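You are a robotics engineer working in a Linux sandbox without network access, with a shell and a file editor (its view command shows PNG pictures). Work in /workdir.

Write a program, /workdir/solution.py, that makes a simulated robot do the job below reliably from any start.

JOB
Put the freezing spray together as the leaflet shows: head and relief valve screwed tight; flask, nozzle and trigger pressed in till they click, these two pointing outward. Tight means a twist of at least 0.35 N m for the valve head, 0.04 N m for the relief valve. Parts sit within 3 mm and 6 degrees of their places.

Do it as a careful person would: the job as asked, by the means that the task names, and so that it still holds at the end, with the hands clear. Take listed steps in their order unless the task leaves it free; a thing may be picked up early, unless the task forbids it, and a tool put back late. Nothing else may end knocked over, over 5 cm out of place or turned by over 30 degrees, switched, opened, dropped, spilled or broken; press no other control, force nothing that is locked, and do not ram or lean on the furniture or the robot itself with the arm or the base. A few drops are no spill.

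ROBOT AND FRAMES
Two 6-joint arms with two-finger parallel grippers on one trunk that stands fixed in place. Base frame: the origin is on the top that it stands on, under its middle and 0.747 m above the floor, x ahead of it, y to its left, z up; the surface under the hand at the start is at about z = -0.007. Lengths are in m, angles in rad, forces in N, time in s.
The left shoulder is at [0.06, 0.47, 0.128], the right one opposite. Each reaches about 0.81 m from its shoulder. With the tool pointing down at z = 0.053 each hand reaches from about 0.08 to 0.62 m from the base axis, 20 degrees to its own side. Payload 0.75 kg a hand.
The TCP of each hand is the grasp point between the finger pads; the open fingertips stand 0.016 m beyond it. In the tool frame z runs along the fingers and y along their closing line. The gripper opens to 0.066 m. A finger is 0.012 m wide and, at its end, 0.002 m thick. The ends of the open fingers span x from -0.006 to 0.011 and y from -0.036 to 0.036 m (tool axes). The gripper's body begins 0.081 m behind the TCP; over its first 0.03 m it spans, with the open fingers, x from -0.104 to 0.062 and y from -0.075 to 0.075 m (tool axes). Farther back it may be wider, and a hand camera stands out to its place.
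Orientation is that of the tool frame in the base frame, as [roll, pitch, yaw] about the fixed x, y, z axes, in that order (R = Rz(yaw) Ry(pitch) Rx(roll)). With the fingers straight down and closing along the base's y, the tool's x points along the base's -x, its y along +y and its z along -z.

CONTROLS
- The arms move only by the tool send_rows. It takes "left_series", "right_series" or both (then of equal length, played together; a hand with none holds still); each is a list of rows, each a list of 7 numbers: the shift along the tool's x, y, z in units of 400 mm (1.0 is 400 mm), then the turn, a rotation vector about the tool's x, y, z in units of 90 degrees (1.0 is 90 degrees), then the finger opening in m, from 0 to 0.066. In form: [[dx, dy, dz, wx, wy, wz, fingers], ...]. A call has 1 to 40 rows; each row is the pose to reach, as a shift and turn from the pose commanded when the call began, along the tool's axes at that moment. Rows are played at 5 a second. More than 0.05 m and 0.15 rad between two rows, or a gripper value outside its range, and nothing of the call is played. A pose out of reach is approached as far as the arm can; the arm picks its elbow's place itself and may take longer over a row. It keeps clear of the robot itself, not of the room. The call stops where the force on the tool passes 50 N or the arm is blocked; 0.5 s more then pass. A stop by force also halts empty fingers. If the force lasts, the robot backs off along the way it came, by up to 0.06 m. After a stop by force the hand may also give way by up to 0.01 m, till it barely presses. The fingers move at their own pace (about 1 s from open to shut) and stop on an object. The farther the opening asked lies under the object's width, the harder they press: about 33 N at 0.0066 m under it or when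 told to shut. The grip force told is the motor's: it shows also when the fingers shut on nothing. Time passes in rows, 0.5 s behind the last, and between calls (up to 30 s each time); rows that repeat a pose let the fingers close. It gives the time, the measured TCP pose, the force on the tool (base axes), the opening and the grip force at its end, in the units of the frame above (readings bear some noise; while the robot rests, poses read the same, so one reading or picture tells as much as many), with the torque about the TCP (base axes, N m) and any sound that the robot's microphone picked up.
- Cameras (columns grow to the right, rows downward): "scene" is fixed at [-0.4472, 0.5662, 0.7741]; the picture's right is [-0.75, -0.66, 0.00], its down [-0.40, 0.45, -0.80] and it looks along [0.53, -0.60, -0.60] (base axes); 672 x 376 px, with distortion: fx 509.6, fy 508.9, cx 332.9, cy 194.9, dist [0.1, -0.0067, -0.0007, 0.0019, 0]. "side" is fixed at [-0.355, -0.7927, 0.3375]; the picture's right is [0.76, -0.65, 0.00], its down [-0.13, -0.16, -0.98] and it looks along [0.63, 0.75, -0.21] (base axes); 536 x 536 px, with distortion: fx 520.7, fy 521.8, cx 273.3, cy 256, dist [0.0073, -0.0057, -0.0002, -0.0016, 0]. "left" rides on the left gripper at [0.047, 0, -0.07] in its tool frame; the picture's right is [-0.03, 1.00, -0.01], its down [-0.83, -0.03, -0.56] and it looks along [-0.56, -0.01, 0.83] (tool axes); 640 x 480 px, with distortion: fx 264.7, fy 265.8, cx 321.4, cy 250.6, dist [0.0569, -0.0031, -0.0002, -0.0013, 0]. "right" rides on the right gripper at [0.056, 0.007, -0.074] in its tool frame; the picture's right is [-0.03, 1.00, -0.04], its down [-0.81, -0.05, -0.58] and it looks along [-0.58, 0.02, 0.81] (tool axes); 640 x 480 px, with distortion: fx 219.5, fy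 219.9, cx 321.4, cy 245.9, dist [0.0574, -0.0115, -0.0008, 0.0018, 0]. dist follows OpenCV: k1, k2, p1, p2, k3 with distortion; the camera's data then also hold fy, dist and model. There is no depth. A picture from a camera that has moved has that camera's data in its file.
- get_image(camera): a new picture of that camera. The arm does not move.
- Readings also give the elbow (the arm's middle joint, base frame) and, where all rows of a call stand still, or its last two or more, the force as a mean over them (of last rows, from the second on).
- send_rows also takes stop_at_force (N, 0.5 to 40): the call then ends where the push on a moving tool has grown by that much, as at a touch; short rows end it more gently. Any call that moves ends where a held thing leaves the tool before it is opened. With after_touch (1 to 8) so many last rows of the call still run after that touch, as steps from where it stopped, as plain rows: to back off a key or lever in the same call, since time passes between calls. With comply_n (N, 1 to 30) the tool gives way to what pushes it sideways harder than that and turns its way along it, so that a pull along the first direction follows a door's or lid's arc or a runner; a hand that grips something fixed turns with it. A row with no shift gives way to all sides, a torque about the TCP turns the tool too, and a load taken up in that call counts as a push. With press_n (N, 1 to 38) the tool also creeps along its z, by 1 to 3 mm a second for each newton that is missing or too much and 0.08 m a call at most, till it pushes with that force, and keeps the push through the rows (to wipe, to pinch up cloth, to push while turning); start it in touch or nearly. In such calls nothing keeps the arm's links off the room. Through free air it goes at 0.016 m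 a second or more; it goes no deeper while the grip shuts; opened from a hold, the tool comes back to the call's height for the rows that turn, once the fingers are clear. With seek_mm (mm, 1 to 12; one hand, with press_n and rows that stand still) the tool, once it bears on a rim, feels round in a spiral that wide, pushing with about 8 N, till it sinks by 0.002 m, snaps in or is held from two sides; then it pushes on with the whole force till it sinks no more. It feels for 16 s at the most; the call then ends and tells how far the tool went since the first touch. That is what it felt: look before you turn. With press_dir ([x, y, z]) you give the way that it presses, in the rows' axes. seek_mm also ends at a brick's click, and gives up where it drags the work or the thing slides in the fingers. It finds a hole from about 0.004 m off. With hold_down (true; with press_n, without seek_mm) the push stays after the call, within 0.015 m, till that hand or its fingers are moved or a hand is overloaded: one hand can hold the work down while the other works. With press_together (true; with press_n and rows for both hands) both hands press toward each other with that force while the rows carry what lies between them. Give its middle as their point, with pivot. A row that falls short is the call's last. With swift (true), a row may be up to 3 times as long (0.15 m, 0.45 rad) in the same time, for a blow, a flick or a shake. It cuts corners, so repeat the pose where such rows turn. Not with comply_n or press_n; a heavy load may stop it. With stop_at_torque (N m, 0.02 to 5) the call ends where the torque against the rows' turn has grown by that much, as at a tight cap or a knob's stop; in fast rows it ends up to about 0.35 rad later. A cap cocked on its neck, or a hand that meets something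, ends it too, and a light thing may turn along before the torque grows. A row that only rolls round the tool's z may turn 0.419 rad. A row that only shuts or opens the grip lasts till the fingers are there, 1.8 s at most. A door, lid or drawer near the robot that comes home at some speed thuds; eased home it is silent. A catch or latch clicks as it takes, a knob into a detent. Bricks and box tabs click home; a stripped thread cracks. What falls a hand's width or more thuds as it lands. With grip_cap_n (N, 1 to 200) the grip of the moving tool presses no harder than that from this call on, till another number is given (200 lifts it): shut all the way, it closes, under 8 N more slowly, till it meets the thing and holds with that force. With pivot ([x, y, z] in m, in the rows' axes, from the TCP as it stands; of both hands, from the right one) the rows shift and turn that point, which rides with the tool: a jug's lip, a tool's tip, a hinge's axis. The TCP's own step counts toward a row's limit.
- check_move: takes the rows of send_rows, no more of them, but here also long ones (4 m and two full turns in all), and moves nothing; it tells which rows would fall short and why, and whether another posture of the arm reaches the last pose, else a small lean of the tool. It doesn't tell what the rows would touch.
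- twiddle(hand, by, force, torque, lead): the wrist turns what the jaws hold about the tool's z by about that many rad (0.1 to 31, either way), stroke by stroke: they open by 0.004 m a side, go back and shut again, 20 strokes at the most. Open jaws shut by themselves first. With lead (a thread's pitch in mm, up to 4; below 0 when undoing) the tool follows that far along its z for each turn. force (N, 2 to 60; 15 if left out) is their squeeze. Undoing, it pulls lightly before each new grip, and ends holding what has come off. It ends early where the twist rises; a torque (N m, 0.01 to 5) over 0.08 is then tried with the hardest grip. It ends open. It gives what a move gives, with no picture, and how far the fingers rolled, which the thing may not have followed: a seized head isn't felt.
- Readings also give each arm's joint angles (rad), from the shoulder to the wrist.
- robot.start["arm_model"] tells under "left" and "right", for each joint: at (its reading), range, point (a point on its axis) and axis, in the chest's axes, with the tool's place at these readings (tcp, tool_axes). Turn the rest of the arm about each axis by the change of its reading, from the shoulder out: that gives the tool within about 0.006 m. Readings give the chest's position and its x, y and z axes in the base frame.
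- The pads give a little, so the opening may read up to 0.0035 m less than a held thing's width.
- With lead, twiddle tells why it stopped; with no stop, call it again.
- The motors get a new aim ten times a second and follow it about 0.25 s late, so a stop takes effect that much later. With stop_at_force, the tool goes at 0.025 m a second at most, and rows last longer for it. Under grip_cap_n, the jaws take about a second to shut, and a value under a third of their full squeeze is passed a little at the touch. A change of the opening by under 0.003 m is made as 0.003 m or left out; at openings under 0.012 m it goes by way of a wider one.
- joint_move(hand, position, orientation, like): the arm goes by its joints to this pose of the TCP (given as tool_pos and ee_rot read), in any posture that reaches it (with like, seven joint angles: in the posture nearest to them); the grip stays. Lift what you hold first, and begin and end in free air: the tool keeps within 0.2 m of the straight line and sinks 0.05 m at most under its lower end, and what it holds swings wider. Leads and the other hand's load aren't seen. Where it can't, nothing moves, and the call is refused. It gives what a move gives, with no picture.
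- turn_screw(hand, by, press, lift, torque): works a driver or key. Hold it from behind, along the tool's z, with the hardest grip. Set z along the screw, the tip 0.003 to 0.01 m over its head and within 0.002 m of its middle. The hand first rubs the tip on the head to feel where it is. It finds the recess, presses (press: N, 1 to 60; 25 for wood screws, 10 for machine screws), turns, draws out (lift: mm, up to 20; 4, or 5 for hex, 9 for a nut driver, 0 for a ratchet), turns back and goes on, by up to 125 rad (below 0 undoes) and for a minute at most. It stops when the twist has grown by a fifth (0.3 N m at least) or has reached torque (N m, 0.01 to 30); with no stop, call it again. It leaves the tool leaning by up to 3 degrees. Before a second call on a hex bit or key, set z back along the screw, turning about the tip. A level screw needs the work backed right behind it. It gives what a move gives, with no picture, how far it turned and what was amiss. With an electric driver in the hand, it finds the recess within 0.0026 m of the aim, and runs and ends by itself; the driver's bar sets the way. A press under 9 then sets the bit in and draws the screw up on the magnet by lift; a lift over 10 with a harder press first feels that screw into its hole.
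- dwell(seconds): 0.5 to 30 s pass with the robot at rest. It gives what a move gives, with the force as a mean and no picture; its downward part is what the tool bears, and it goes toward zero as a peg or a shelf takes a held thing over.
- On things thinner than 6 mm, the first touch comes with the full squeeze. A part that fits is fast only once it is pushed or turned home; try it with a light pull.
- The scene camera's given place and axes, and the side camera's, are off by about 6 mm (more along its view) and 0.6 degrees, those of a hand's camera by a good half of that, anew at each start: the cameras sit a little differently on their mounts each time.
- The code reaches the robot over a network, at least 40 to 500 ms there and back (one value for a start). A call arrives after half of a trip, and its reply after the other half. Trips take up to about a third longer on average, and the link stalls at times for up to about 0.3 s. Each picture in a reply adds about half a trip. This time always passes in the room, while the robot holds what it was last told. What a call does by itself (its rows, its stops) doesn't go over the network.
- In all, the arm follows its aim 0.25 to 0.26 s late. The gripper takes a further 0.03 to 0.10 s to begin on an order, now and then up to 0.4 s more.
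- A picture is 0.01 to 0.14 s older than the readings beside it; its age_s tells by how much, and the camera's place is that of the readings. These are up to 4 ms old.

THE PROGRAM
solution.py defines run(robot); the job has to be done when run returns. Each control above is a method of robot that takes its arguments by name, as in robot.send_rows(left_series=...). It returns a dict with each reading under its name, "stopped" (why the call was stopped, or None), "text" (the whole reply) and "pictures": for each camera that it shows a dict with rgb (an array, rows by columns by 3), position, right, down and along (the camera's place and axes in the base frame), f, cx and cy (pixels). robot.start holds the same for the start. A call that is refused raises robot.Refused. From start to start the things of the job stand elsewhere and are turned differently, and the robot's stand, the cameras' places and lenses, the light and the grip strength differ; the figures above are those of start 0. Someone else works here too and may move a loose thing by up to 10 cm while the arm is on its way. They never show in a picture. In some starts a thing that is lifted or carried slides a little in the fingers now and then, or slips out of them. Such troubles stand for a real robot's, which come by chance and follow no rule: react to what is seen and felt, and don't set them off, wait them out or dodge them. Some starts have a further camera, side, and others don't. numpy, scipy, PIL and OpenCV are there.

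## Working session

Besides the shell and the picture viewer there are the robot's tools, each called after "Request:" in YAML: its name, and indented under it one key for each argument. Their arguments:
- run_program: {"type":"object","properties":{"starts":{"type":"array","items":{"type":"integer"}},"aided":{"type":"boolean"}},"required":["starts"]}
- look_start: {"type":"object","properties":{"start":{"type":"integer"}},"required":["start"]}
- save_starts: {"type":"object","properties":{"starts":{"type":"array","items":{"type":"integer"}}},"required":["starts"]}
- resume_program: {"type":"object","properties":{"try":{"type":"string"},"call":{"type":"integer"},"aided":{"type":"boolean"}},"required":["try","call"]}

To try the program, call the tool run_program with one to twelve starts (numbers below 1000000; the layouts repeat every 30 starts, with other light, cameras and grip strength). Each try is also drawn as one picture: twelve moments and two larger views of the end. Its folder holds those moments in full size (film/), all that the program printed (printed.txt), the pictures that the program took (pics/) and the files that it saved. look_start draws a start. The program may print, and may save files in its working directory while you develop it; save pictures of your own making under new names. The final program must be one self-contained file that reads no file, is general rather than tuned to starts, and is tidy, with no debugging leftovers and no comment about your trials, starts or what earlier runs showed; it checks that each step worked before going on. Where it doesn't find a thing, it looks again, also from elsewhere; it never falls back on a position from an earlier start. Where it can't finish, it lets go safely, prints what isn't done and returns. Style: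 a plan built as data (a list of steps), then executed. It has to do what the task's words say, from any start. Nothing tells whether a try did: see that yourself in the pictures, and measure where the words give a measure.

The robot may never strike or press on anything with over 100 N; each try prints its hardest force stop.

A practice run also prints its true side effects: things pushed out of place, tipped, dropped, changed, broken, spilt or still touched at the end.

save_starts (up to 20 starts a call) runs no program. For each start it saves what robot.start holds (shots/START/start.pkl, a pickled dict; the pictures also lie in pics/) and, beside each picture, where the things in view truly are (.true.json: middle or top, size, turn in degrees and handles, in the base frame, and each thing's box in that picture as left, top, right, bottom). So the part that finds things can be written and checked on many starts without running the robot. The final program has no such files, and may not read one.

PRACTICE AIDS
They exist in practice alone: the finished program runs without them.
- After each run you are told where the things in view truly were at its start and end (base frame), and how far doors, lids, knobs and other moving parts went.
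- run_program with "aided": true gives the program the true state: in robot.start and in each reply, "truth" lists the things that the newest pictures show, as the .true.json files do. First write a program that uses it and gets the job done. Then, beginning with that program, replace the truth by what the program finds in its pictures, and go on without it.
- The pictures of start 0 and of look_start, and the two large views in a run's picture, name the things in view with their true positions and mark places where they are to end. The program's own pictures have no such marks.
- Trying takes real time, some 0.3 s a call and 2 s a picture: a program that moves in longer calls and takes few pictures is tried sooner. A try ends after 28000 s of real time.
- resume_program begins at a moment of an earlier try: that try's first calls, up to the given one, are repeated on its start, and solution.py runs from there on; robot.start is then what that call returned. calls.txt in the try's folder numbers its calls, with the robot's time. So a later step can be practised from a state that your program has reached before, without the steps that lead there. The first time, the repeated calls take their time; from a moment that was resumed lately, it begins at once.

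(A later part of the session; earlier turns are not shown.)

```bash
cd /workdir && cat lib/h_arm.py lib/i_handling.py
```

```text
# ---------------------------------------------------------------- the arms

class Setback(Exception):
    """A step did not go as planned."""


def pointing(yaw, tilt=0.0):
    """The tool's axes with the camera facing yaw and the fingers tilted that way from down."""
    return rot(Z * yaw) @ rot(-Y * tilt) @ np.diag([-1.0, 1.0, -1.0])


TIPS = np.array([3, 0, 16.8]) * MM
FINE, FAIR, ROUGH = spread([0.5, 0.5, 1.5], 0.8), spread([0.9, 0.9, 1.5], 1), spread([2, 2, 3], 1.5)
WIDE_OPEN = 0.066


class Arm:
    """Moves a hand to true poses, aiming past each joint's sag and friction."""

    FRICTION = np.array([2.4, 13, 6, 2, 2.8, 2]) * 1e-3
    SCATTER = np.array([1.2, 2.5, 4, 0.8, 2.2, 1.2]) * 1e-3
    STIFFNESS = np.array([200, 290, 450, 60, 60, 20])
    REACH = 0.585

    def __init__(self, job, side):
        self.job, self.side = job, side
        self.tool = job.world.tools[side]
        self.aim, self.fingers = self.tool.joints, WIDE_OPEN
        self.bias = np.zeros(6)
        self.sign = np.sign(self.tool.shoulder[1])
        self.inward = -self.sign * np.pi / 2

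    @property
    def pose(self):
        return self.tool.pose

    def reading(self, name):
        return np.array(self.job.reply[f"{self.side}_{name}"])

    def station(self, x, y, z):
        """The hand looking down and inward, with y counted toward its own side."""
        return frame([x, self.sign * y, z], pointing(self.inward))

    def swing(self, pose):
        """How far the hand is turned from facing inward."""
        return wrap(bearing(pose[:3, 1]) - np.pi / 2 - self.inward)

    def within_reach(self, pose):
        """The pose, drawn toward the shoulder if the arm would be stretched there."""
        wrist = apply(pose, -0.2 * Z) - self.tool.shoulder
        excess = norm(wrist[:2]) - np.sqrt(max(self.REACH ** 2 - wrist[2] ** 2, 0))
        return shifted(pose, -max(excess, 0) * unit(wrist * [1, 1, 0]))

    def joints_for(self, goal):
        joints = self.tool.joints_for(goal)
        if joints is None:
            raise Setback(f"the {self.side} arm does not reach")
        return joints

    def aim_for(self, joints, change, force=0.0):
        """The aim that leaves the joints here after a change, pressing down with a force."""
        lift = self.tool.linkage.forward(joints)[1][2]
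        lever = abs(lift[1])
        sag = np.array([0, 0.06 * lever - 0.006, 0.016 * lever, 0, 0, 0]) + self.bias
        friction = self.FRICTION + np.array([0, 0.018 * (lever - 0.3), 0, 0, 0, 0])
        sense = np.sign(change) * (abs(change) > 0.0005)
        return joints - sag + sense * friction - lift * force / self.STIFFNESS

    def send(self, aims, **options):
        """Play joint aims as rows."""
        for first in range(0, len(aims), 40):
            back = inverse(self.tool.linkage.forward(self.aim)[0])
            steps = [back @ self.tool.linkage.forward(aim)[0] for aim in aims[first:first + 40]]
            rows = [np.r_[s[:3, 3] / 0.4, rotvec(s[:3, :3]) / (np.pi / 2), self.fingers].tolist()
                    for s in steps]
            reply = self.job.call("send_rows", **{self.side + "_series": rows}, **options)
            self.aim = aims[first + len(rows) - 1]
            if reply["stopped"]:
                self.aim = self.tool.joints
                raise Setback(reply["stopped"])

    def anchor(self, joints=None):
        """Give the arm an absolute aim where it stands, so that later rows start from a known one."""
        joints = self.tool.joints if joints is None else joints
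        self.aim = self.aim_for(joints, joints - self.tool.joints)
        pose = self.tool.linkage.forward(self.aim)[0]
        self.job.call("joint_move", hand=self.side, position=pose[:3, 3].tolist(),
                      orientation=Rotation.from_matrix(pose[:3, :3]).as_euler("xyz").tolist(),
                      like=np.insert(self.aim, 2, 0).tolist())

    def move(self, *goals, step=0.033):
        """Go through the goals along straight lines."""
        aims, pose, joints = [], self.pose, self.tool.joints
        for goal in goals:
            way = twist_between(pose, goal)
            count = int(max(norm(way[:3]) / step, norm(way[3:]) / 0.11)) + 1
            for i in range(count):
                before, joints = joints, self.joints_for(nudged(pose, way * (i + 1) / count))
                aims.append(self.aim_for(joints, (joints - before) * count))
            pose = goal
        self.send(aims + aims[-1:] * 2)

    def correction(self, goal, lever, leeway):
        """A small joint change toward the goal by as few joints as will do, and the miss."""
        reach, weights = self.pose[:3, :3] @ lever, 1 / leeway[:, None]
        miss = (weights * carried(twist_between(self.pose, goal)[:, None], reach))[:, 0]
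        slopes = weights * carried(self.tool.jacobian, reach)
        options = []
        for moving in product((0, 1), repeat=6):
            used = slopes * moving
            change = np.linalg.lstsq(used, miss, rcond=1e-3)[0]
            options.append((norm(used @ change - miss) ** 2 + np.sum((used * self.SCATTER) ** 2) / 2,
                            change))
        return min(options, key=lambda option: option[0])[1], norm(miss)

    def settle(self, goal, lever=TIPS, leeway=FINE):
        """Ease the hand onto a goal, minding most the point at this lever in the tool's axes."""
        if self.correction(goal, lever, spread(6, 2))[1] > 1:
            self.move(goal, step=0.02)
        for _ in range(8):
            change, miss = self.correction(goal, lever, leeway)
            if miss < 1.2 or not change.any():
                return
            joints = self.tool.joints + change
            self.send([self.aim_for(joints, change)] * 2)
            self.bias = np.clip(self.bias + 0.3 * (self.tool.joints - joints), -0.012, 0.012)

    def creep(self, goal, force=0.0):
        joints = self.joints_for(goal)
        self.send([self.aim_for(joints, joints - self.tool.joints, force)] * 2)

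    def bear(self, force):
        """Press down where the hand stands."""
        down = np.linalg.lstsq(self.tool.jacobian, np.r_[-0.005 * Z, 0, 0, 0], rcond=1e-2)[0]
        self.send([self.aim_for(self.tool.joints, down, force)] * 3)

    def grip(self, opening, **options):
        """Set the fingers, and let the arm stop pressing."""
        self.fingers = float(np.clip(opening, 0, WIDE_OPEN))
        self.send([self.aim_for(self.tool.joints, np.zeros(6))] * 4, **options)

    def view(self):
        data = self.job.robot.get_image(camera=self.side)["pictures"][self.side]
        return View(self.job.world.cameras[self.side], self.job.reply, data)


# ---------------------------------------------------------------- handling the parts

@dataclass(frozen=True)
class Part:
    """Where a part goes and how it is held; lengths in mm."""

    on: str              # what carries it in the end
    seat: tuple          # its place on that
    entry: float         # how far over its place it begins to engage
    tips: float          # how high on it the fingertips take hold
    width: float         # how wide it is there
    lean: float = 0      # how far the hand leans, for room or for reach
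    thread: float = 0    # how far over its place it rests until it is screwed down
    clicks: bool = False
    ledge: tuple = None  # the finger opening and height at which it can be pushed from above


PARTS = {
    "foot": Part("spot", (0, 0, 0), 5, 12, 61.2),
    "flask": Part("foot", (0, 0, 8), 18, 107, 33.7, clicks=True, ledge=(37, 104.9)),
    "sleeve": Part("flask", (0, 0, 17.9), 109, 53, 55.3),
    "ring": Part("flask", (0, 0, 104.9), 24, -2.8, 46.6, lean=15 * DEG, ledge=(38, 4.5)),
    "tube": Part("flask", (0, 0, 34.3), 93, 98, 12.8, lean=12 * DEG),
    "head": Part("flask", (0, 0, 109.2), 32, 13, 51.2, thread=7.5),
    "valve": Part("head", (0, 0, 36.5), 9, 15, 17, thread=3.2),
    "trigger": Part("head", (-PEG_OFFSET, 0, 38.2), 11, 5, 13.8, clicks=True, ledge=(0, 22)),
    "nozzle": Part("head", (PEG_OFFSET, 0, 38.2), 11, 21.7, 5.4, clicks=True, ledge=(8, 20.8)),
}

PARKED = (0.18, 0.38, 0.22)
ROUNDS = ([PARKED, (0.18, 0.28, 0.22), (0.18, 0.18, 0.22), (0.18, 0.08, 0.22)],
          [(0.28, 0.42, 0.29), (0.28, 0.3, 0.29), (0.28, 0.14, 0.29), (0.08, 0.22, 0.22),
           (0.08, 0.31, 0.22)])
SEARCH_ORDER = ("foot", "ring", "valve", "stand", "head", "tube", "nozzle", "trigger", "sleeve",
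                "flask")


class Handler:
    """Finds, takes, carries and seats parts."""

    def __init__(self, robot):
        self.robot, self.reply = robot, robot.start
        self.world = World(robot.start)
        self.things = self.world.things
        self.arms = [Arm(self, side) for side in self.world.tools]
        self.spot = Node(self.world.belief, self.world.table)
        self.mounted = []
        self.steadying = None
        self.source = None
        self.clicked = False

    def call(self, control, **arguments):
        try:
            self.reply = getattr(self.robot, control)(**arguments)
        except self.robot.Refused as refusal:
            raise Setback(f"a move was refused: {refusal}") from refusal
        self.world.read(self.reply)
        self.clicked |= any(word in str(self.reply.get("heard")) for word in ("snap", "click"))
        return self.reply

    def load(self, arm):
        return next((thing for thing in self.things.values() if thing.parent is arm.tool), None)

    def carrier(self, name):
        return self.things.get(PARTS[name].on, self.spot)

    def seat(self, name, over=0.0):
        """A part's place on its carrier, pointing outward."""
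        place = PARTS[name].seat
        return turned(frame((place + over * Z) * self.world.mm), bearing(place))

    def hand_at(self, pose, height, yaw, lean=0.0):
        """The hand facing yaw, with its fingertips so many mm up the axis of a pose."""
        axes = pointing(yaw - bearing(pose[:3, 0]), lean)
        return pose @ frame(height * self.world.mm * Z, axes) @ frame(-TIPS)

    # Looking

    def look(self, arm, *names):
        """Take a picture, and tell for each thing how far it shows where it is believed to be."""
        view = arm.view()
        return {name: self.world.observe(self.things[name], view, 0.2) for name in names}

    def review(self, arm, wanted):
        """Check what lies loose in sight, search for what has moved, and tell if one thing shows."""
        view, seen = arm.view(), []
        for name in SEARCH_ORDER:
            thing = self.things[name]
            if thing.parent is self.world.table or name == wanted:
                thing.loosen(spread([1, 1, 0], [0, 0, 0 if thing.round else 1]))
                merit = self.world.observe(thing, view, 0.25 if name == wanted else 0.5)
                if merit > 0 or (merit < -0.15 or name == wanted) and self.locate([name], [view]):
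                    seen.append(name)
        return wanted in seen

    def locate(self, names, views):
        found = [self.world.locate(self.things[name], views) for name in names]
        for thing in (self.things[name] for name in ("ring", "valve") if name in names):
            if thing.parent and self.things["stand"].parent:
                floor = self.world.floor_under(thing.pose, thing.shape.points)
                thing.tie(frame(floor * self.world.mm * Z), spread([np.inf, np.inf, 0.5], np.inf))
        self.world.read(self.reply)
        return all(found)

    def find(self, *names):
        """Look over the table with the free hands, and again from elsewhere, till these are found."""
        for stations in ROUNDS:
            views = []
            for arm in self.arms:
                if arm is not self.steadying and not self.load(arm):
                    self.make_way(arm)
                    arm.fingers = WIDE_OPEN
                    for station in stations:
                        self.travel(arm, arm.station(*station))
                        views.append(arm.view())
            self.locate([name for name in SEARCH_ORDER if not self.things[name].parent], views)
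            missing = [name for name in names if not self.things[name].parent]
            if not missing:
                return
        raise Setback("not found: " + ", ".join(missing))

    # Moving

    def travel(self, arm, goal):
        """Take the hand and its load to a goal, or over it, on a taut line over everything."""
        start, load, count = arm.pose, self.load(arm), 36
        relief = self.world.relief(arm.tool, load)
        bodies = [arm.tool.body(), arm.tool.body(opening=arm.fingers)]
        bodies += [self.world.body(load)] if load else []
        points = apply(inverse(start), np.vstack([b.world(b.shape.points) for b in bodies]))
        swing = (arm.swing(goal) - arm.swing(start)) * np.r_[0, 0, 0, Z]
        way, routes = twist_between(start, nudged(goal, -swing)), []
        for pace in (1, 3, 1 / 3):
            poses = [nudged(nudged(start, way * share), swing * share ** pace)
                     for share in np.linspace(0, 1, count + 1)]
            heights = [pose[2, 3] + max(relief.lack(apply(pose, points), 0.016).max() + 0.012, 0)
                       for pose in poses]
            routes.append((max(heights) + 0.02 * (pace != 1), poses, np.array(heights)))
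        _, poses, heights = min(routes, key=lambda route: route[0])
        corners = sorted(ConvexHull([*enumerate(heights), (0, -1), (count, -1)]).vertices)[:-2]
        route = [shifted(poses[i], (np.interp(i, corners, heights[corners]) - poses[i][2, 3]) * Z)
                 for i in sorted({*corners, *range(0, count, 9)})]
        if route[0][2, 3] > start[2, 3] + 0.002:
            arm.move(route[0], step=0.012)
        arm.move(*route[1:])

    def make_way(self, arm):
        for other in self.arms:
            if other is not arm and other is not self.steadying:
                self.park(other)

    def park(self, arm):
        if norm((arm.pose - arm.station(*PARKED))[:3, 3]) > 0.03:
            self.travel(arm, arm.station(*PARKED))

    def roomiest(self, arm, name, poses):
        """Of some poses of the hand on a part, the one with most room that is not far swung."""
        relief = self.world.relief(arm.tool, self.things[name])
        hand = arm.tool.body(opening=self.gape(name)).shape.points * MM

        def cost(pose):
            crowding = sum(ramp(relief.lack(apply(pose, hand), margin), -margin, 0).sum()
                           * (0.004 / margin) ** 2 for margin in (0.004, 0.01, 0.024))
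            return crowding + arm.swing(pose) ** 2 / 2 + 1e6 * (arm.tool.joints_for(pose) is None)

        return min(poses, key=cost)

    # Taking

    def gape(self, name):
        return min(PARTS[name].width * self.world.mm + 0.016, WIDE_OPEN)

    def grasp(self, arm, name):
        """The hand's pose on a part, in the part's frame."""
        part, thing = PARTS[name], self.things[name]
        yaws, tips, lean = arm.inward + np.arange(-150, 151, 15) * DEG, part.tips, part.lean
        if name in ("nozzle", "trigger"):
            yaws = [bearing(-thing.pose[:3, 0])]
            if arm.tool.joints_for(self.hand_at(thing.pose, tips, yaws[0])) is None:
                yaws = [bearing(thing.pose[:3, 0])]
        elif name == "ring" and thing.local[2, 3] > 0.012:
            yaws = bearing(self.things["stand"].pose[:3, 1]) + np.array([-15, 0, 15, 165, 180, 195]) * DEG
        elif name == "ring":
            tips, lean = 0.5, 0
        poses = [self.hand_at(thing.pose, tips, yaw, lean) for yaw in yaws]
        return inverse(thing.pose) @ self.roomiest(arm, name, poses)

    def pick(self, arm, name):
        thing, width = self.things[name], PARTS[name].width * self.world.mm
        arm.fingers = WIDE_OPEN
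        for _ in range(3):
            grasp, believed = self.grasp(arm, name), thing.pose
            self.travel(arm, arm.within_reach(shifted(believed @ grasp, 0.075 * Z)))
            if not self.review(arm, name):
                thing.parent = None
                raise Setback(f"the {name} is not where it was")
            if norm(twist_between(believed, thing.pose) / spread(12, 12)) < 1:
                break
        arm.fingers = self.gape(name)
        arm.move(shifted(thing.pose @ grasp, 0.034 * Z), step=0.02)
        if self.look(arm, name)[name] < 0:
            raise Setback(f"the {name} has moved")
        arm.settle(shifted(thing.pose @ grasp, 0.026 * Z), leeway=FAIR)
        arm.move(shifted(thing.pose @ grasp, 0.003 * Z), step=0.008)
        thing.loosen(spread([1, 1, 0], 0))
        if self.look(arm, name)[name] < -0.1:
            raise Setback(f"the {name} has moved")
        arm.settle(thing.pose @ grasp, leeway=spread(0.8, 1))
        self.source = thing.pose
        arm.grip(width - 0.003 if name == "ring" else 0)
        if not -0.0045 < arm.tool.opening - width < 0.002:
            thing.loosen(spread([3, 3, 0], 0))
            raise Setback(f"the fingers missed the {name}")
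        thing.put(arm.tool, inverse(arm.pose) @ thing.pose, spread(1, [1, 2, 1.5]))
        self.look(arm, name)
        arm.move(shifted(arm.pose, 0.025 * Z), step=0.008)
        self.check_hold(arm, name)

    def check_hold(self, arm, name, *others):
        """See how a part lies in the fingers now, for it may have slid; tell how the others show."""
        thing, view = self.things[name], arm.view()
        for slide in (spread([0.7, 0.2, 0.7], [0.4, 1.5, 0.4]), spread([4, 1, 5], [2, 10, 3])):
            thing.loosen(slide)
            if self.world.observe(thing, view, 0.2) > 0:
                return {other: self.world.observe(self.things[other], view, 0.2) for other in others}
        if name == "ring":
            thing.parent = None
        raise Setback(f"the {name} does not show in the fingers")

    # Seating

    def place(self, arm, name, yaw=None):
        """Carry the held part over its place and lower it till it bears or clicks."""
        part, thing, mm = PARTS[name], self.things[name], self.world.mm
        carrier, seat = self.carrier(name), self.seat(name)
        if name not in ("nozzle", "trigger"):
            poses = [pose @ inverse(thing.local) for pose in all_turns(carrier.pose @ seat, 36)]
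            best = (self.roomiest(arm, name, poses) if yaw is None else
                    max(poses, key=lambda pose: pose[:3, 1] @ pointing(yaw)[:, 1]))
            seat = inverse(carrier.pose) @ best @ thing.local

        def goal(over):
            return carrier.pose @ shifted(seat, over * mm * Z) @ inverse(thing.local)

        self.size_up(arm, name, goal(part.entry + 14))
        self.travel(arm, goal(part.entry + 14))
        arm.settle(goal(part.entry + 6), thing.local[:3, 3], ROUGH)
        self.check_hold(arm, name, *self.mounted)
        arm.settle(goal(part.entry + 3), thing.local[:3, 3], ROUGH if name == "foot" else FINE)
        self.clicked = False
        left = self.sink(arm, goal(part.entry if name == "ring" else part.thread))
        if part.on == "head" and left > 0.002 and not self.clicked:
            self.feel_in(arm)
            left = (arm.pose - goal(part.thread))[2, 3]
        if left > 0.005 and not self.clicked:
            self.things["foot"].loosen(spread([1, 1, 0], 0))
            raise Setback(f"the {name} caught on its way in")
        if part.clicks:
            self.press(arm, 24 if name == "trigger" else 40)

    def size_up(self, arm, name, above):
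        """Stop beside the way down, where the held part does not hide the spray, and look."""
        if not self.mounted:
            return
        side = np.sign(above[:3, 1] @ (arm.pose - above)[:3, 3])
        self.travel(arm, arm.within_reach(shifted(above, above[:3, :2] @ [0.02, 0.06 * side] * [1, 1, 0])))
        foot = self.things["foot"]
        for stray in (1, 6):
            foot.loosen(spread([stray, stray, 0], 0))
            if max(self.check_hold(arm, name, *self.mounted).values()) > 0.15:
                return
        if not self.steadying:
            foot.parent = None
        raise Setback("the spray is not where it was")

    def sink(self, arm, goal):
        """Lower the hand in short steps till it bears on something; tell how far it is from the goal."""
        top = height = (arm.pose - goal)[2, 3]
        stalls = 0
        while height > -0.002 and stalls < (2 if height < 0.003 else 3) and not self.clicked:
            step = 0.01 if 0.014 < height < top - 0.03 else 0.003
            arm.creep(shifted(goal, (height - step) * Z), 3 * stalls)
            before, height = height, (arm.pose - goal)[2, 3]
            stalls = stalls + 1 if before - height < 0.001 else 0
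        return height

    def feel_in(self, arm):
        """Let a part that bears on the rim of its peg feel its way on."""
        self.call("send_rows", press_n=8, seek_mm=3, **{arm.side + "_series": [[0] * 7] * 3})
        arm.anchor()

    def press(self, arm, most):
        """Press down ever harder till it clicks, or the hand wanders."""
        start = arm.pose
        try:
            for force in range(12, most + 1, 4):
                if self.clicked or norm((arm.pose - start)[:3, 3] / [0.003, 0.003, 0.008]) > 1:
                    break
                arm.bear(force)
        except Setback:
            arm.anchor()
        arm.bear(0)

    def let_go(self, arm, name):
        """Open the fingers on a part that is in its place."""
        arm.grip(self.gape(name))
        self.set_on(name, PARTS[name].thread)

    def set_on(self, name, over):
        """Believe a part to be about this far over its place."""
        thing, carrier = self.things[name], self.carrier(name)
        local = inverse(carrier.pose) @ thing.pose
        if name == "foot":
            thing.put(self.world.table, frame([*thing.pose[:2, 3], 0]), spread([3, 3, 0.3], 0))
        else:
            seat = turned(frame(self.seat(name, over)[:3, 3]), bearing(local[:3, 0]))
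            sigmas = spread([1, 1, 9], [6, 6, 0]) if name == "ring" else spread([1, 1, 3], [1, 1, 4])
            thing.put(carrier, seat, sigmas)
            self.things["foot"].loosen(spread([1, 1, 0], 0))

    def push_home(self, arm, name):
        """Push a part the rest of its way with the fingertips."""
        part, thing = PARTS[name], self.things[name]
        yaw, seat = arm.inward + arm.swing(arm.pose), self.seat(name)
        rise = max((thing.local - seat)[2, 3], 0) + 0.026
        self.travel(arm, shifted(self.hand_at(thing.parent.pose @ seat, part.ledge[1], yaw), rise * Z))
        self.look(arm, *self.mounted, name)
        arm.grip(part.ledge[0] * self.world.mm)
        goal = self.hand_at(thing.parent.pose @ seat, part.ledge[1], yaw)
        arm.settle(shifted(goal, (rise - 0.002 if part.ledge[0] else rise - 0.02) * Z))
        self.sink(arm, goal)
        if part.clicks:
            self.press(arm, 44)
        arm.move(shifted(arm.pose, 0.01 * Z), step=0.008)

    def inspect(self, arm, *names):
        """Look at the spray from the side, if need be from several, till these parts show."""
        centre = self.things["foot"].pose[:3, 3]
        top = max(body.world(body.shape.points)[:, 2].max()
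                  for body in (self.world.body(self.things[n]) for n in (*self.mounted, *names)))
        unseen = set(names)
        for swing in (0, 0.5, -0.3):
            yaw = bearing(centre - arm.tool.shoulder) - arm.sign * swing
            self.travel(arm, frame([*centre[:2], max(top + 0.03, 0.17)], pointing(yaw)) @ frame(0.09 * X))
            if arm.fingers < WIDE_OPEN:
                arm.grip(WIDE_OPEN)
            merits = self.look(arm, *dict.fromkeys([*self.mounted, *names]))
            unseen -= {name for name in names if merits[name] > 0}
            if not unseen:
                break
        return unseen

    def misplaced(self, name, over=0.0):
        """Whether a part is seen farther from its place than it may be."""
        thing = self.things[name]
        miss = twist_between(self.seat(name, over), thing.local)
        middle = carried(miss[:, None], PARTS[name].tips * self.world.mm * Z)[:3, 0]
        turn = miss[3:] if name in ("nozzle", "trigger") else turn_onto(Z, thing.local[:3, 2])
        return norm(middle) > 0.003 or norm(turn) > 6 * DEG
```

```bash
cd /workdir && cat lib/j_job.py
```

```text
# ---------------------------------------------------------------- the job

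@dataclass(frozen=True)
class Thread:
    """How a part is screwed down."""

    free: int       # quarter turns that it surely runs freely
    most: int       # quarter turns after which something is amiss
    step: float     # how far it is turned between readings near the end
    tight: float    # the reading, in N m, at which it is tight
    push: float     # N, downward near the end
    squeeze: float  # N, so that the fingers slip before the thread strips


THREADS = {"head": Thread(11, 20, 6 * DEG, 0.55, 12, 200),
           "valve": Thread(10, 18, 15 * DEG, 0.13, 3, 24)}


class Job(Handler):
    """The steps that the plan is made of. Each can be tried again after a setback."""

    def __init__(self, robot):
        super().__init__(robot)
        self.holder, self.worker = self.arms
        self.strokes = dict.fromkeys(THREADS, 0)
        self.twists = []

    def survey(self):
        for arm in self.arms:
            arm.anchor()
            back = frame([0.22, np.clip(arm.pose[1, 3], -0.4, 0.4), 0.24], arm.pose[:3, :3])
            arm.move(back, arm.station(*PARKED))
        self.find(*SEARCH_ORDER)
        side = self.things["stand"].pose[1, 3] - self.things["flask"].pose[1, 3]
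        self.holder, self.worker = sorted(self.arms, key=lambda arm: arm.sign * side)

    def set_foot(self):
        """Stand the foot on a free spot that both hands reach well."""
        foot = self.things["foot"]
        if not foot.parent:
            self.find("foot")
        self.make_way(None)
        relief = self.world.relief(None, foot)
        level = self.world.table.pose[2, 3]

        def cost(spot):
            at = np.array([[*spot, level]])
            stretch = sum(max(norm(spot - arm.tool.shoulder[:2]) - easy, 0) ** 2
                          for arm, easy in ((self.worker, 0.45), (self.holder, 0.47))) / 0.03 ** 2
            crowding = sum(weight * (relief.lack(at, margin)[0] > 0.002)
                           for margin, weight in ((0.055, 100), (0.06, 2), (0.07, 1)))
            low = [self.things[name] for name in ("ring", "valve", "head") if self.things[name].parent]
            crowding += sum(ramp(norm(spot - thing.pose[:2, 3]), 0.125, 0.085) * 4 for thing in low)
            return stretch + crowding + ((spot[0] - 0.14) / 0.06) ** 2

        best = min(map(np.array, product(np.arange(0.09, 0.2, 0.005), np.arange(-0.08, 0.08, 0.005))),
                   key=cost)
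        if foot.parent is self.world.table and cost(foot.pose[:2, 3]) < cost(best) + 1.1:
            self.mounted = ["foot"]
        else:
            self.spot.nominal = frame([*best, 0])
            self.mount("foot")

    def fetch(self, name):
        """Have a part in the hand on its side of the table."""
        thing = self.things[name]
        lost = [other for other in (name, "foot") if not self.things[other].parent]
        if lost:
            self.find(*lost)
        arm = self.worker if name in RESTS else self.holder
        if name == "foot":
            arm = max(self.arms, key=lambda arm: (thing.parent is arm.tool, arm.sign * thing.pose[1, 3]))
        if arm is self.steadying:
            self.release()
        self.make_way(arm)
        if thing.parent is not arm.tool:
            self.pick(arm, name)
        return arm

    def mount(self, name):
        part, arm = PARTS[name], self.fetch(name)
        self.place(arm, name)
        self.let_go(arm, name)
        if part.clicks and not self.clicked:
            self.push_home(arm, name)
        if not (part.clicks and self.clicked):
            if self.inspect(arm, name):
                self.things[name].parent = None
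                raise Setback(f"the {name} does not show in its place")
            if name == "ring" and self.misplaced(name):
                self.push_home(arm, name)
                self.set_on(name, 0)
                self.inspect(arm, name)
            if part.clicks or name != "foot" and self.misplaced(name, part.thread):
                raise Setback(f"the {name} has not gone home")
        else:
            self.fasten(name)
            self.inspect(arm, name)
        self.mounted.append(name)

    def fasten(self, name):
        thing = self.things[name]
        seat = turned(frame(self.seat(name)[:3, 3]), bearing(thing.local[:3, 0]))
        thing.tie(seat, spread([0.3, 0.3, 0.5], [0.4, 0.4, np.inf]))

    def level_hand(self, back):
        """The holding hand level with the sleeve, this far back from it."""
        centre = self.world.body(self.things["flask"]).world(73 * Z)
        yaw = bearing(centre - self.holder.tool.shoulder)
        return frame(centre, pointing(yaw, 86 * DEG)) @ frame(-back * Z)

    def steady(self):
        """Take the sleeve from the side and press it down, which keeps the flask from turning."""
        arm = self.holder
        if not self.steadying:
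            self.make_way(None)
            arm.grip(WIDE_OPEN)
            arm.anchor(arm.joints_for(shifted(self.level_hand(0.12), 0.12 * Z)))
            self.steadying = arm
            arm.move(self.level_hand(0.1))
            self.look(arm, *self.mounted)
            arm.settle(self.level_hand(0.055), leeway=FAIR)
            self.look(arm, *self.mounted)
        arm.move(self.level_hand(0), step=0.01)
        arm.settle(self.level_hand(0), leeway=FAIR)
        arm.grip(0)
        if abs(arm.tool.opening - PARTS["sleeve"].width * self.world.mm) > 0.005:
            self.release()
            raise Setback("the fingers missed the sleeve")
        arm.bear(14)
        self.things["foot"].loosen(spread([1.5, 1.5, 0], 0))

    def release(self):
        arm = self.steadying
        if arm:
            arm.bear(0)
            arm.grip(WIDE_OPEN)
            back = arm.pose @ frame(-0.11 * Z)
            arm.move(back, step=0.015)
            arm.move(shifted(back, 0.12 * Z))
            arm.anchor(arm.joints_for(arm.station(*PARKED)))
            self.steadying = None

    def stroke_start(self):
        """Quarter turns from this yaw keep the working hand's camera off the holding hand."""
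        return (45 + 25 * self.worker.sign) * DEG

    def come_over(self, name, yaw):
        """Bring the open working hand down round a mounted part."""
        arm, thing, tips = self.worker, self.things[name], PARTS[name].tips
        arm.fingers = self.gape(name)
        self.travel(arm, arm.within_reach(self.hand_at(thing.pose, tips + 55, yaw)))
        thing.loosen(spread([0.5, 0.5, 1], [0.5, 0.5, 3]))
        self.look(arm, *self.mounted)
        arm.settle(self.hand_at(thing.pose, tips + 35, yaw), leeway=FAIR)
        self.look(arm, *self.mounted)
        arm.move(self.hand_at(thing.pose, tips + 2, yaw), step=0.01)

    def take_hold(self, name, yaw):
        """Swing the opened fingers round a mounted part, and shut them on it."""
        arm, width = self.worker, PARTS[name].width * self.world.mm
        if not arm.fingers:
            arm.grip(width + 0.011)
        arm.settle(self.hand_at(self.things[name].pose, PARTS[name].tips, yaw), leeway=FAIR)
        arm.grip(0, grip_cap_n=THREADS[name].squeeze)
        if abs(arm.tool.opening - width) > 0.0045:
            raise Setback(f"the fingers missed the {name}")

    def turn(self, name, angle, step, push, enough):
        """Turn a gripped part clockwise step by step; stop and say so once its twist is enough."""
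        arm, thing = self.worker, self.things[name]
        pivot = arm.pose @ frame(TIPS)
        steps = int(np.ceil(angle / step - 0.01))
        rows = int(np.ceil(angle / steps / 0.12))
        path = [arm.joints_for(turned(pivot, share) @ frame(-TIPS))
                for share in np.linspace(0, angle, steps * rows + 1)]
        aims = [arm.aim_for(joints, path[-1] - path[0], push) for joints in path]
        for first in range(1, len(aims), rows):
            arm.send(aims[first:first + rows])
            thing.nominal = turned(thing.nominal, -angle / steps)
            self.twists.append(arm.reading("wrist_torque")[2])
            if enough():
                return True
        return False

    def screw(self, name):
        arm, thing, thread = self.worker, self.things[name], THREADS[name]
        yaw, self.twists = self.stroke_start(), [0.0]
        if name in self.mounted:
            self.come_over(name, yaw)
        else:
            self.place(self.fetch(name), name, yaw)
            self.set_on(name, PARTS[name].thread)
            self.mounted.append(name)
            self.turn(name, np.pi / 2, np.pi / 2, 4, lambda: False)
        readings = 1 if name == "head" else 2
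        for _ in range(thread.most):
            self.take_hold(name, yaw)
            self.strokes[name] += 1
            step, push = ((thread.step, thread.push) if self.strokes[name] > thread.free
                          else (np.pi / 2, min(thread.push, 6)))
            tight = self.turn(name, np.pi / 2, step, push,
                              lambda: min(self.twists[-readings:]) > thread.tight)
            left = (thing.local - self.seat(name))[2, 3]
            advance = left if tight else left / max(thread.free + 4 - self.strokes[name], 1)
            thing.nominal = shifted(thing.nominal, -advance * Z)
            if tight:
                arm.grip(self.gape(name), grip_cap_n=200)
                thing.loosen(spread([0.5, 0.5, 2], [1, 1, 0]))
                self.fasten(name)
                return
        raise Setback(f"the {name} does not come tight")

    def face(self):
        """Turn the whole spray by its head, so that the pegs stand clear of the holding hand."""
        arm, head, flask = self.worker, self.things["head"], self.things["flask"]
        for _ in range(4):
            self.travel(arm, arm.within_reach(self.hand_at(head.pose, 62, self.stroke_start())))
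            believed = head.local
            if not self.world.search(head, [arm.view()], flask, all_turns(head.pose),
                                     spread([3, 3, 0], [0, 0, 16]), spread([2, 2, 1], [1, 1, 10])):
                head.put(flask, believed, spread(0.5, 0.5))
                raise Setback("the pegs do not show")
            self.things["foot"].loosen(spread([1.5, 1.5, 0], 0))
            self.fasten("head")
            angle = (bearing(head.pose[:3, 0]) - bearing(self.holder.pose[:3, 1])) % np.pi
            if abs(np.sin(angle)) < 0.4:
                break
            if not self.holder.fingers:
                self.holder.bear(0)
                self.holder.grip(WIDE_OPEN)
            self.come_over("head", self.stroke_start())
            self.take_hold("head", self.stroke_start())
            self.turn("head", min(angle, 1.75), np.pi, 0, lambda: False)
            arm.grip(WIDE_OPEN)
        if self.holder.fingers:
            self.look(self.holder, *self.mounted)
            self.steady()

    def snug(self):
        """Make sure that pressing on the pegs has not loosened the head."""
        axis = self.things["head"].pose[:3, 0]
        yaw, thread = bearing(axis * np.sign(axis[0])), THREADS["head"]
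        self.come_over("head", yaw)
        self.take_hold("head", yaw)
        tight = self.turn("head", 40 * DEG, 3 * DEG, thread.push,
                          lambda: self.twists[-1] > thread.tight)
        self.worker.grip(WIDE_OPEN)
        self.things["head"].loosen(spread(0, [0, 0, 4]))
        if not tight:
            raise Setback("the head does not come tight")

    def finish(self):
        self.park(self.worker)
        self.release()
        self.things["foot"].loosen(spread([1.5, 1.5, 0], 0))
        names = ("head", "valve", "trigger", "nozzle")
        unseen = self.inspect(self.worker, *names)
        self.park(self.worker)
        amiss = [name for name in names if name in unseen or self.misplaced(name)]
        if amiss:
            raise Setback("not seen in place: " + ", ".join(amiss))

    def recover(self):
        """After a setback, see what the hands still hold and bring them up into free air."""
        for arm in self.arms:
            if arm is not self.steadying:
                arm.anchor()
                load = self.load(arm)
                if load and arm.tool.opening < min(PARTS[load.name].width * self.world.mm / 2, 0.004):
                    load.parent = None
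                if not self.load(arm):
                    arm.grip(arm.tool.opening + 0.016, grip_cap_n=200)
                self.travel(arm, shifted(arm.pose, 0.01 * Z))

    def give_up(self):
        """Put back what is held, and take the hands away."""
        for arm in self.arms:
            load = self.load(arm)
            if load:
                goal = self.source @ inverse(load.local)
                self.travel(arm, shifted(goal, (0.11 if load.name == "tube" else 0.03) * Z))
                self.clicked = False
                self.sink(arm, goal)
                arm.grip(self.gape(load.name))
                load.put(self.world.table, inverse(self.world.table.pose) @ load.pose, ROUGH)
        self.make_way(None)
        self.release()


PLAN = [
    ("find the parts", Job.survey),
    ("stand the foot where both hands reach it", Job.set_foot),
    ("press the flask into the foot", Job.mount, "flask"),
    ("slide the sleeve over the flask", Job.mount, "sleeve"),
    ("lay the seal ring round the neck", Job.mount, "ring"),
    ("hang the dip tube into the flask", Job.mount, "tube"),
    ("set the valve head on the neck", Job.mount, "head"),
    ("hold the spray steady", Job.steady),
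    ("screw the valve head tight", Job.screw, "head"),
    ("turn the pegs clear of the holding hand", Job.face),
    ("screw the relief valve on tight", Job.screw, "valve"),
    ("press the trigger on, pointing outward", Job.mount, "trigger"),
    ("press the nozzle on, pointing outward", Job.mount, "nozzle"),
    ("check that the valve head is still tight", Job.snug),
    ("clear the hands and check the spray", Job.finish),
]
TRIES = 4


def attempt(job, action, *arguments):
    """Carry out an action; tell what went wrong, if anything did."""
    try:
        action(job, *arguments)
    except Setback as setback:
        return str(setback)
    return None


def execute(job, plan):
    for number, (title, *step) in enumerate(plan):
        for _ in range(TRIES):
            trouble = attempt(job, *step)
            if not trouble:
                break
            print(f"Setback ({title}): {trouble}")
            attempt(job, Job.recover)
        else:
            attempt(job, Job.give_up)
            print("Not done: " + "; ".join(title for title, *_ in plan[number:]))
            return
    print("The spray is put together.")


def run(robot):
    execute(Job(robot), PLAN)
```

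```bash
cd /workdir && cat lib/a_geometry.py lib/c_shapes.py lib/d_pictures.py
```

```text
from dataclasses import dataclass
from functools import cached_property, lru_cache
from itertools import product

import cv2
import numpy as np
from scipy.spatial import ConvexHull
from scipy.spatial.transform import Rotation
from scipy.special import ndtri
from scipy.stats import qmc

MM = 0.001
DEG = np.pi / 180
X, Y, Z = np.eye(3)


# ---------------------------------------------------------------- geometry

def rot(vector):
    return cv2.Rodrigues(np.asarray(vector, float))[0]


def rotvec(matrix):
    return Rotation.from_matrix(matrix).as_rotvec()


def frame(position=(0, 0, 0), rotation=None):
    pose = np.eye(4)
    pose[:3, 3] = position
    if rotation is not None:
        pose[:3, :3] = rotation
    return pose


def inverse(pose):
    return frame(-pose[:3, :3].T @ pose[:3, 3], pose[:3, :3].T)


def apply(pose, points):
    return np.asarray(points, float) @ pose[:3, :3].T + pose[:3, 3]


def nudged(pose, twist):
    """The pose shifted, and turned about its own origin, in the axes it is given in."""
    return frame(pose[:3, 3] + twist[:3], rot(twist[3:]) @ pose[:3, :3])


def shifted(pose, shift):
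    return frame(pose[:3, 3] + shift, pose[:3, :3])


def turned(pose, angle):
    """The pose turned about its own z."""
    return pose @ frame(rotation=rot(Z * angle))


def all_turns(pose, count=12):
    return [turned(pose, 2 * np.pi * i / count) for i in range(count)]


def twist_between(start, goal):
    return np.r_[goal[:3, 3] - start[:3, 3], rotvec(goal[:3, :3] @ start[:3, :3].T)]


def carried(slopes, lever):
    """Twists (as columns) about one point, restated about the point at this lever from it."""
    return np.vstack([slopes[:3] + np.cross(slopes[3:].T, lever).T, slopes[3:]])


def spread(shift, turn):
    """Standard deviations of a twist, from millimetres and degrees."""
    return np.r_[np.ones(3) * shift * MM, np.ones(3) * turn * DEG]


def norm(vectors):
    return np.sqrt(np.sum(np.square(vectors), axis=-1))


def unit(vectors):
    return vectors / np.maximum(norm(vectors), 1e-12)[..., None]


def dot(a, b):
    return np.sum(a * b, axis=-1)


def wrap(angle):
    return (angle + np.pi) % (2 * np.pi) - np.pi


def bearing(vector):
    return np.arctan2(vector[1], vector[0])


def turn_onto(a, b):
    """The smallest rotation vector that takes direction a to direction b."""
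    axis = np.cross(a, b)
    return unit(axis) * np.arctan2(norm(axis), a @ b)


# ---------------------------------------------------------------- the things (mm)
# Each has its origin at the foot of its axis. Solids called "rough" only hide and hinder.

PEG_OFFSET = 16.9
RESTS = {"ring": (-75, -31, 15.9), "valve": (-5, -35, 8), "tube": (-50.3, 40, 11.85),
         "nozzle": (55.3, -35.1, 30), "trigger": (55.3, 40, 58)}


def peg(colour, x):
    return Lathe(colour, [(0, 36.5), (6.35, 36.5), (6.35, 39.2), (3.35, 39.2), (3.35, 47.3),
                          (1.9, 48.75), (0, 48.75)], (x, 0, 0))


SHAPES = {
    "foot": Shape(
        Lathe("black", [(0, 0), (49.45, 0), (49.45, 4.6), (30.6, 8), (30.6, 25.9), (24.2, 25.9),
                        (24.2, 8), (0, 8)], creases=(4, 5))),
    "flask": Shape(
        Lathe("steel", [(0, 0), (22.4, 0), (23.9, 2.3), (23.9, 103.5), (22.8, 104.9),
                        (16.85, 104.9), (16.85, 125.2), (14.2, 127), (11.8, 127), (11.8, 20),
                        (0, 20)], creases=(8,))),
    "sleeve": Shape(
        Lathe("blue", [(24.6, 0), (27.65, 0), (27.65, 75), (24.6, 75)], creases=(2, 3),
              hollow=True)),
    "ring": Shape(
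        Lathe("orange", [(17.45, 0), (23.3, 0), (23.3, 4.5), (17.45, 4.5)], hollow=True)),
    "tube": Shape(
        Lathe("brass", [(0, 0), (3, 0), (3, 92.7), (15.1, 92.7), (15.1, 95.2), (6.4, 95.2),
                        (6.4, 105), (0, 105)], creases=(6,))),
    "head": Shape(
        Lathe("black", [(0, 0), (25.5, 0), (25.8, 36.5), (0, 36.5)], creases=(2,)),
        peg("brass", PEG_OFFSET), peg("red", -PEG_OFFSET),
        Lathe("steel", [(0, 36.5), (2.9, 36.5), (2.9, 43.1), (1.9, 44.1), (0, 44.1)])),
    "valve": Shape(
        Lathe("rough", [(0, 0), (6.45, 0), (6.45, 12.8), (8.8, 12.8), (8.8, 26.9), (0, 26.9)]),
        rod("green", 7.4, 27.2, 30.8)),
    "nozzle": Shape(
        rod("brass", 6.8, 0, 20.8), rod("brass", 2.7, 19.8, 30.4),
        Lathe("brass", [(0, 2), (2.7, 2), (2.7, 48.1), (4.7, 48.1), (4.7, 56.8), (1.5, 64.3),
                        (0, 64.3)], (0, 0, 32.4), X)),
    "trigger": Shape(
        rod("red", 6.9, 0, 22),
        prism("red", [(2, 13.7), (20.2, 13.7), (20.9, 21.2), (2, 21.2)], 11.3),
        prism("red", [(17.2, 13.7), (20.9, 21.2), (25.9, 15.5), (38.5, -50), (33.7, -50)], 11.3)),
    "stand": Shape(
        box("white", (-110, 110), (-65, 65), (0, 8)),
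        rod("white", 15.9, 7, 104.3, (-50.3, 40, 0)),
        rod("white", 6, 7, 30, (55.3, -35.1, 0)), rod("white", 6, 7, 58, (55.3, 40, 0)),
        box("white", (92.7, 98.2), (-43.2, -27), (7, 59.8)),
        *(box("white", (x - 3.8, x + 3.8), (-56.8, -7.6), (7, 15.9)) for x in (-86.8, -62.6))),
}

TRUNK_SHAPE = Shape(rod("rough", 52, 0, 45), rod("rough", 40, 0, 112),
                    *(rod("rough", 19, 0, 150 + 40 * i, (-13 * i, 0, 0)) for i in range(6)))
SHOULDER_SHAPE = Shape(rod("rough", 70, -128, 0))

FINGER_SECTIONS = [((-1.3, 8.6), (-0.1, 1.55), 16.8), ((-16.2, 16.6), (4.05, 20), -24),
                   ((-26, 28), (6.5, 25), -49), ((-26, 29), (7, 30), -85)]


@lru_cache(maxsize=None)
def gripper_shape(opening):
    """The hand in its tool frame, at an opening in mm."""
    fingers = [Block(colour, [(x, side * (y + opening / 2), z)
                              for xs, ys, z in FINGER_SECTIONS[i:i + 2] for x in xs for y in ys])
               for side in (-1, 1) for i, colour in enumerate(("black", "rough", "rough"))]
    return Shape(*fingers, box("rough", (-40, 40), (-75, 75), (-160, -81)),
                 box("rough", (-125, -40), (-25, 25), (-160, -85)))


# ---------------------------------------------------------------- pictures

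def ramp(value, low, high):
    return np.clip((value - low) / (high - low), 0, 1)


def likeness(colour, rgb):
    """How well pixels fit a named colour, from 0 to 1."""
    r, g, b = np.moveaxis(np.log(rgb + 8), -1, 0)
    light = ramp(rgb.max(-1), 45, 85)
    return {
        "black": lambda: ramp(rgb.max(-1), 125, 85),
        "blue": lambda: ramp(b - r, 0.35, 0.7),
        "red": lambda: ramp(r - g, 0.4, 0.7),
        "orange": lambda: ramp(r - g, 0.2, 0.4) * ramp(r - b, 0.5, 0.8),
        "green": lambda: ramp(g - r, 0.15, 0.35),
        "brass": lambda: ramp(g - b, 0.3, 0.55) * ramp(r - g, 0.65, 0.45),
        "steel": lambda: light,
        "white": lambda: light,
    }[colour]()


def remap(image, pixels):
    flat = pixels.reshape(len(pixels), -1, 2).astype(np.float32)
    found = cv2.remap(image, flat, None, cv2.INTER_LINEAR, borderMode=cv2.BORDER_REPLICATE)
    return found.reshape(pixels.shape[:-1] + image.shape[2:])


class Picture:
    """One camera picture with its lens and the pose that the robot states for it."""

    def __init__(self, data, cast=1.0):
        self.rgb = cv2.GaussianBlur(np.divide(data["rgb"], cast, dtype=np.float32), (0, 0), 0.7)
        self.size = np.array(self.rgb.shape[1::-1])
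        axes = np.array([data["right"], data["down"], data["along"]]).T
        self.stated = frame(data["position"], Rotation.from_matrix(axes).as_matrix())
        self.focal = np.array([data["f"], data.get("fy", data["f"])])
        self.centre = np.array([data["cx"], data["cy"]])
        self.dist = data.get("dist", np.zeros(5))

    def project(self, points):
        """Pixels of points given in the camera's frame."""
        k1, k2, p1, p2, k3 = self.dist
        x, y = np.moveaxis(points[..., :2] / np.maximum(points[..., 2:], 1e-4), -1, 0)
        r2 = np.minimum(x * x + y * y, 3.5)
        radial = 1 + r2 * (k1 + r2 * (k2 + r2 * k3))
        xy, xx, yy = (np.clip(v, -3.5, 3.5) for v in (x * y, x * x, y * y))
        bent = np.stack([x * radial + 2 * p1 * xy + p2 * (r2 + 2 * xx),
                         y * radial + 2 * p2 * xy + p1 * (r2 + 2 * yy)], -1)
        return bent * self.focal + self.centre

    def contains(self, pixels, margin=4):
        return np.all((pixels > margin) & (pixels < self.size - 1 - margin), axis=-1)

    @cached_property
    def edges(self):
        """How clear an edge each pixel lies on, for each of eight directions."""
        gx, gy = (cv2.transform(cv2.Sobel(self.rgb, -1, i, 1 - i, scale=1 / 8), np.eye(3) - 0.13)
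                  for i in (1, 0))
        xx, xy, yy = (np.einsum("ijk,ijk->ij", u, v) for u, v in ((gx, gx), (gx, gy), (gy, gy)))
        angle = np.arange(8, dtype=np.float32)[:, None, None] * (np.pi / 4)
        slope = np.sqrt(abs((xx + yy) / 2 + (xx - yy) / 2 * np.cos(angle) + xy * np.sin(angle)))
        slope = np.maximum(slope - 1.5 * np.roll(slope, 4, 0), 0)
        return (255 * slope ** 2 / (slope ** 2 + 9)).astype(np.uint8)

    @lru_cache(maxsize=8)
    def edge_maps(self, colour):
        """The edges beside this colour with their directions stacked, in ever halved sizes."""
        near = cv2.dilate(likeness(colour, self.rgb), np.ones((5, 5)))
        maps = [np.vstack(self.edges * near).astype(np.uint8)]
        for _ in range(4):
            maps.append(cv2.pyrDown(cv2.dilate(maps[-1], np.ones((3, 3))) // 2 + maps[-1] // 2))
        return maps

    def edge_offsets(self, pixels, normals, reach):
        """How far along each normal the nearest clear edge lies, and its strength."""
        along = np.arange(-reach - 1, reach + 1.01, 0.5)
        across = normals[:, ::-1] * [1, -1]
        grid = (pixels[:, None, None] + normals[:, None, None] * along[:, None, None]
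                + across[:, None, None] * np.array([-1.2, 0, 1.2])[:, None])
        profile = remap(self.rgb, grid).mean(2)
        change = profile[:, 2:] - profile[:, :-2]
        slope = norm(change - 0.4 * change.mean(-1, keepdims=True))
        left, mid, right = slope[:, :-2], slope[:, 1:-1], slope[:, 2:]
        merit = mid * (mid >= left) * (mid > right) * np.exp(-(along[2:-2] / reach) ** 2)
        best = merit.argmax(1)
        left, mid, right, merit = (v[np.arange(len(best)), best] for v in (left, mid, right, merit))
        fine = 0.25 * (right - left) / np.maximum(2 * mid - left - right, 1e-6)
        return along[2:-2][best] + np.clip(fine, -0.25, 0.25), mid * (merit > 0)


class Body:
    """A shape at a pose and a size."""

    def __init__(self, shape, pose, scale=1.0):
        self.shape, self.pose, self.factor = shape, pose, scale * MM

    def local(self, points):
        return (points - self.pose[:3, 3]) @ self.pose[:3, :3] / self.factor

    def world(self, points):
        return apply(self.pose, np.asarray(points) * self.factor)

    def blocks(self, points, ends):
        return self.shape.blocks(self.local(points), self.local(ends))


class Outline:
    """The edge samples of a body that a camera at some pose would see."""

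    def __init__(self, picture, camera, body, screens=()):
        eye, view = camera[:3, 3], inverse(camera)
        points, steps, out, kind, owner = body.shape.edges(body.local(eye))
        colour = body.shape.colours[owner]
        index = np.flatnonzero((kind != HIDDEN) & (colour != "rough"))
        lifted = body.world(points + 0.25 * out)
        index = index[~body.blocks(lifted[index], eye)]
        self.whole = len(index)
        seen = apply(view, lifted[index])
        index = index[picture.contains(picture.project(seen)) & (seen[:, 2] > 0.01)]
        for screen in screens:
            index = index[~screen.blocks(body.world(points[index] + out[index]), eye)]
            index = index[~screen.blocks(lifted[index], eye)]
        self.index, self.kind, self.colour = index, kind[index], colour[index]
        self.points = body.world(points[index])
        self.pixels = picture.project(apply(view, self.points))
        ahead, outside = (picture.project(apply(view, body.world(points[index] + 0.1 * v[index])))
                          - self.pixels for v in (steps, out))
        self.lengths = 10 * norm(ahead)
        self.weights = np.minimum(self.lengths, 8)
        self.normals = unit(ahead)[:, ::-1] * [1, -1]
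        self.normals *= np.where(dot(self.normals, outside) < 0, -1, 1)[:, None]
        moved = picture.project(apply(view, self.points[:, None] + 1e-5 * np.eye(3)))
        self.pull = dot(moved - self.pixels[:, None], self.normals[:, None]) / 1e-5

    def slopes(self, pose):
        """Pixels along the normals for each unit of a twist of the samples about this pose."""
        return np.c_[self.pull, np.cross(self.points - pose[:3, 3], self.pull)]
```

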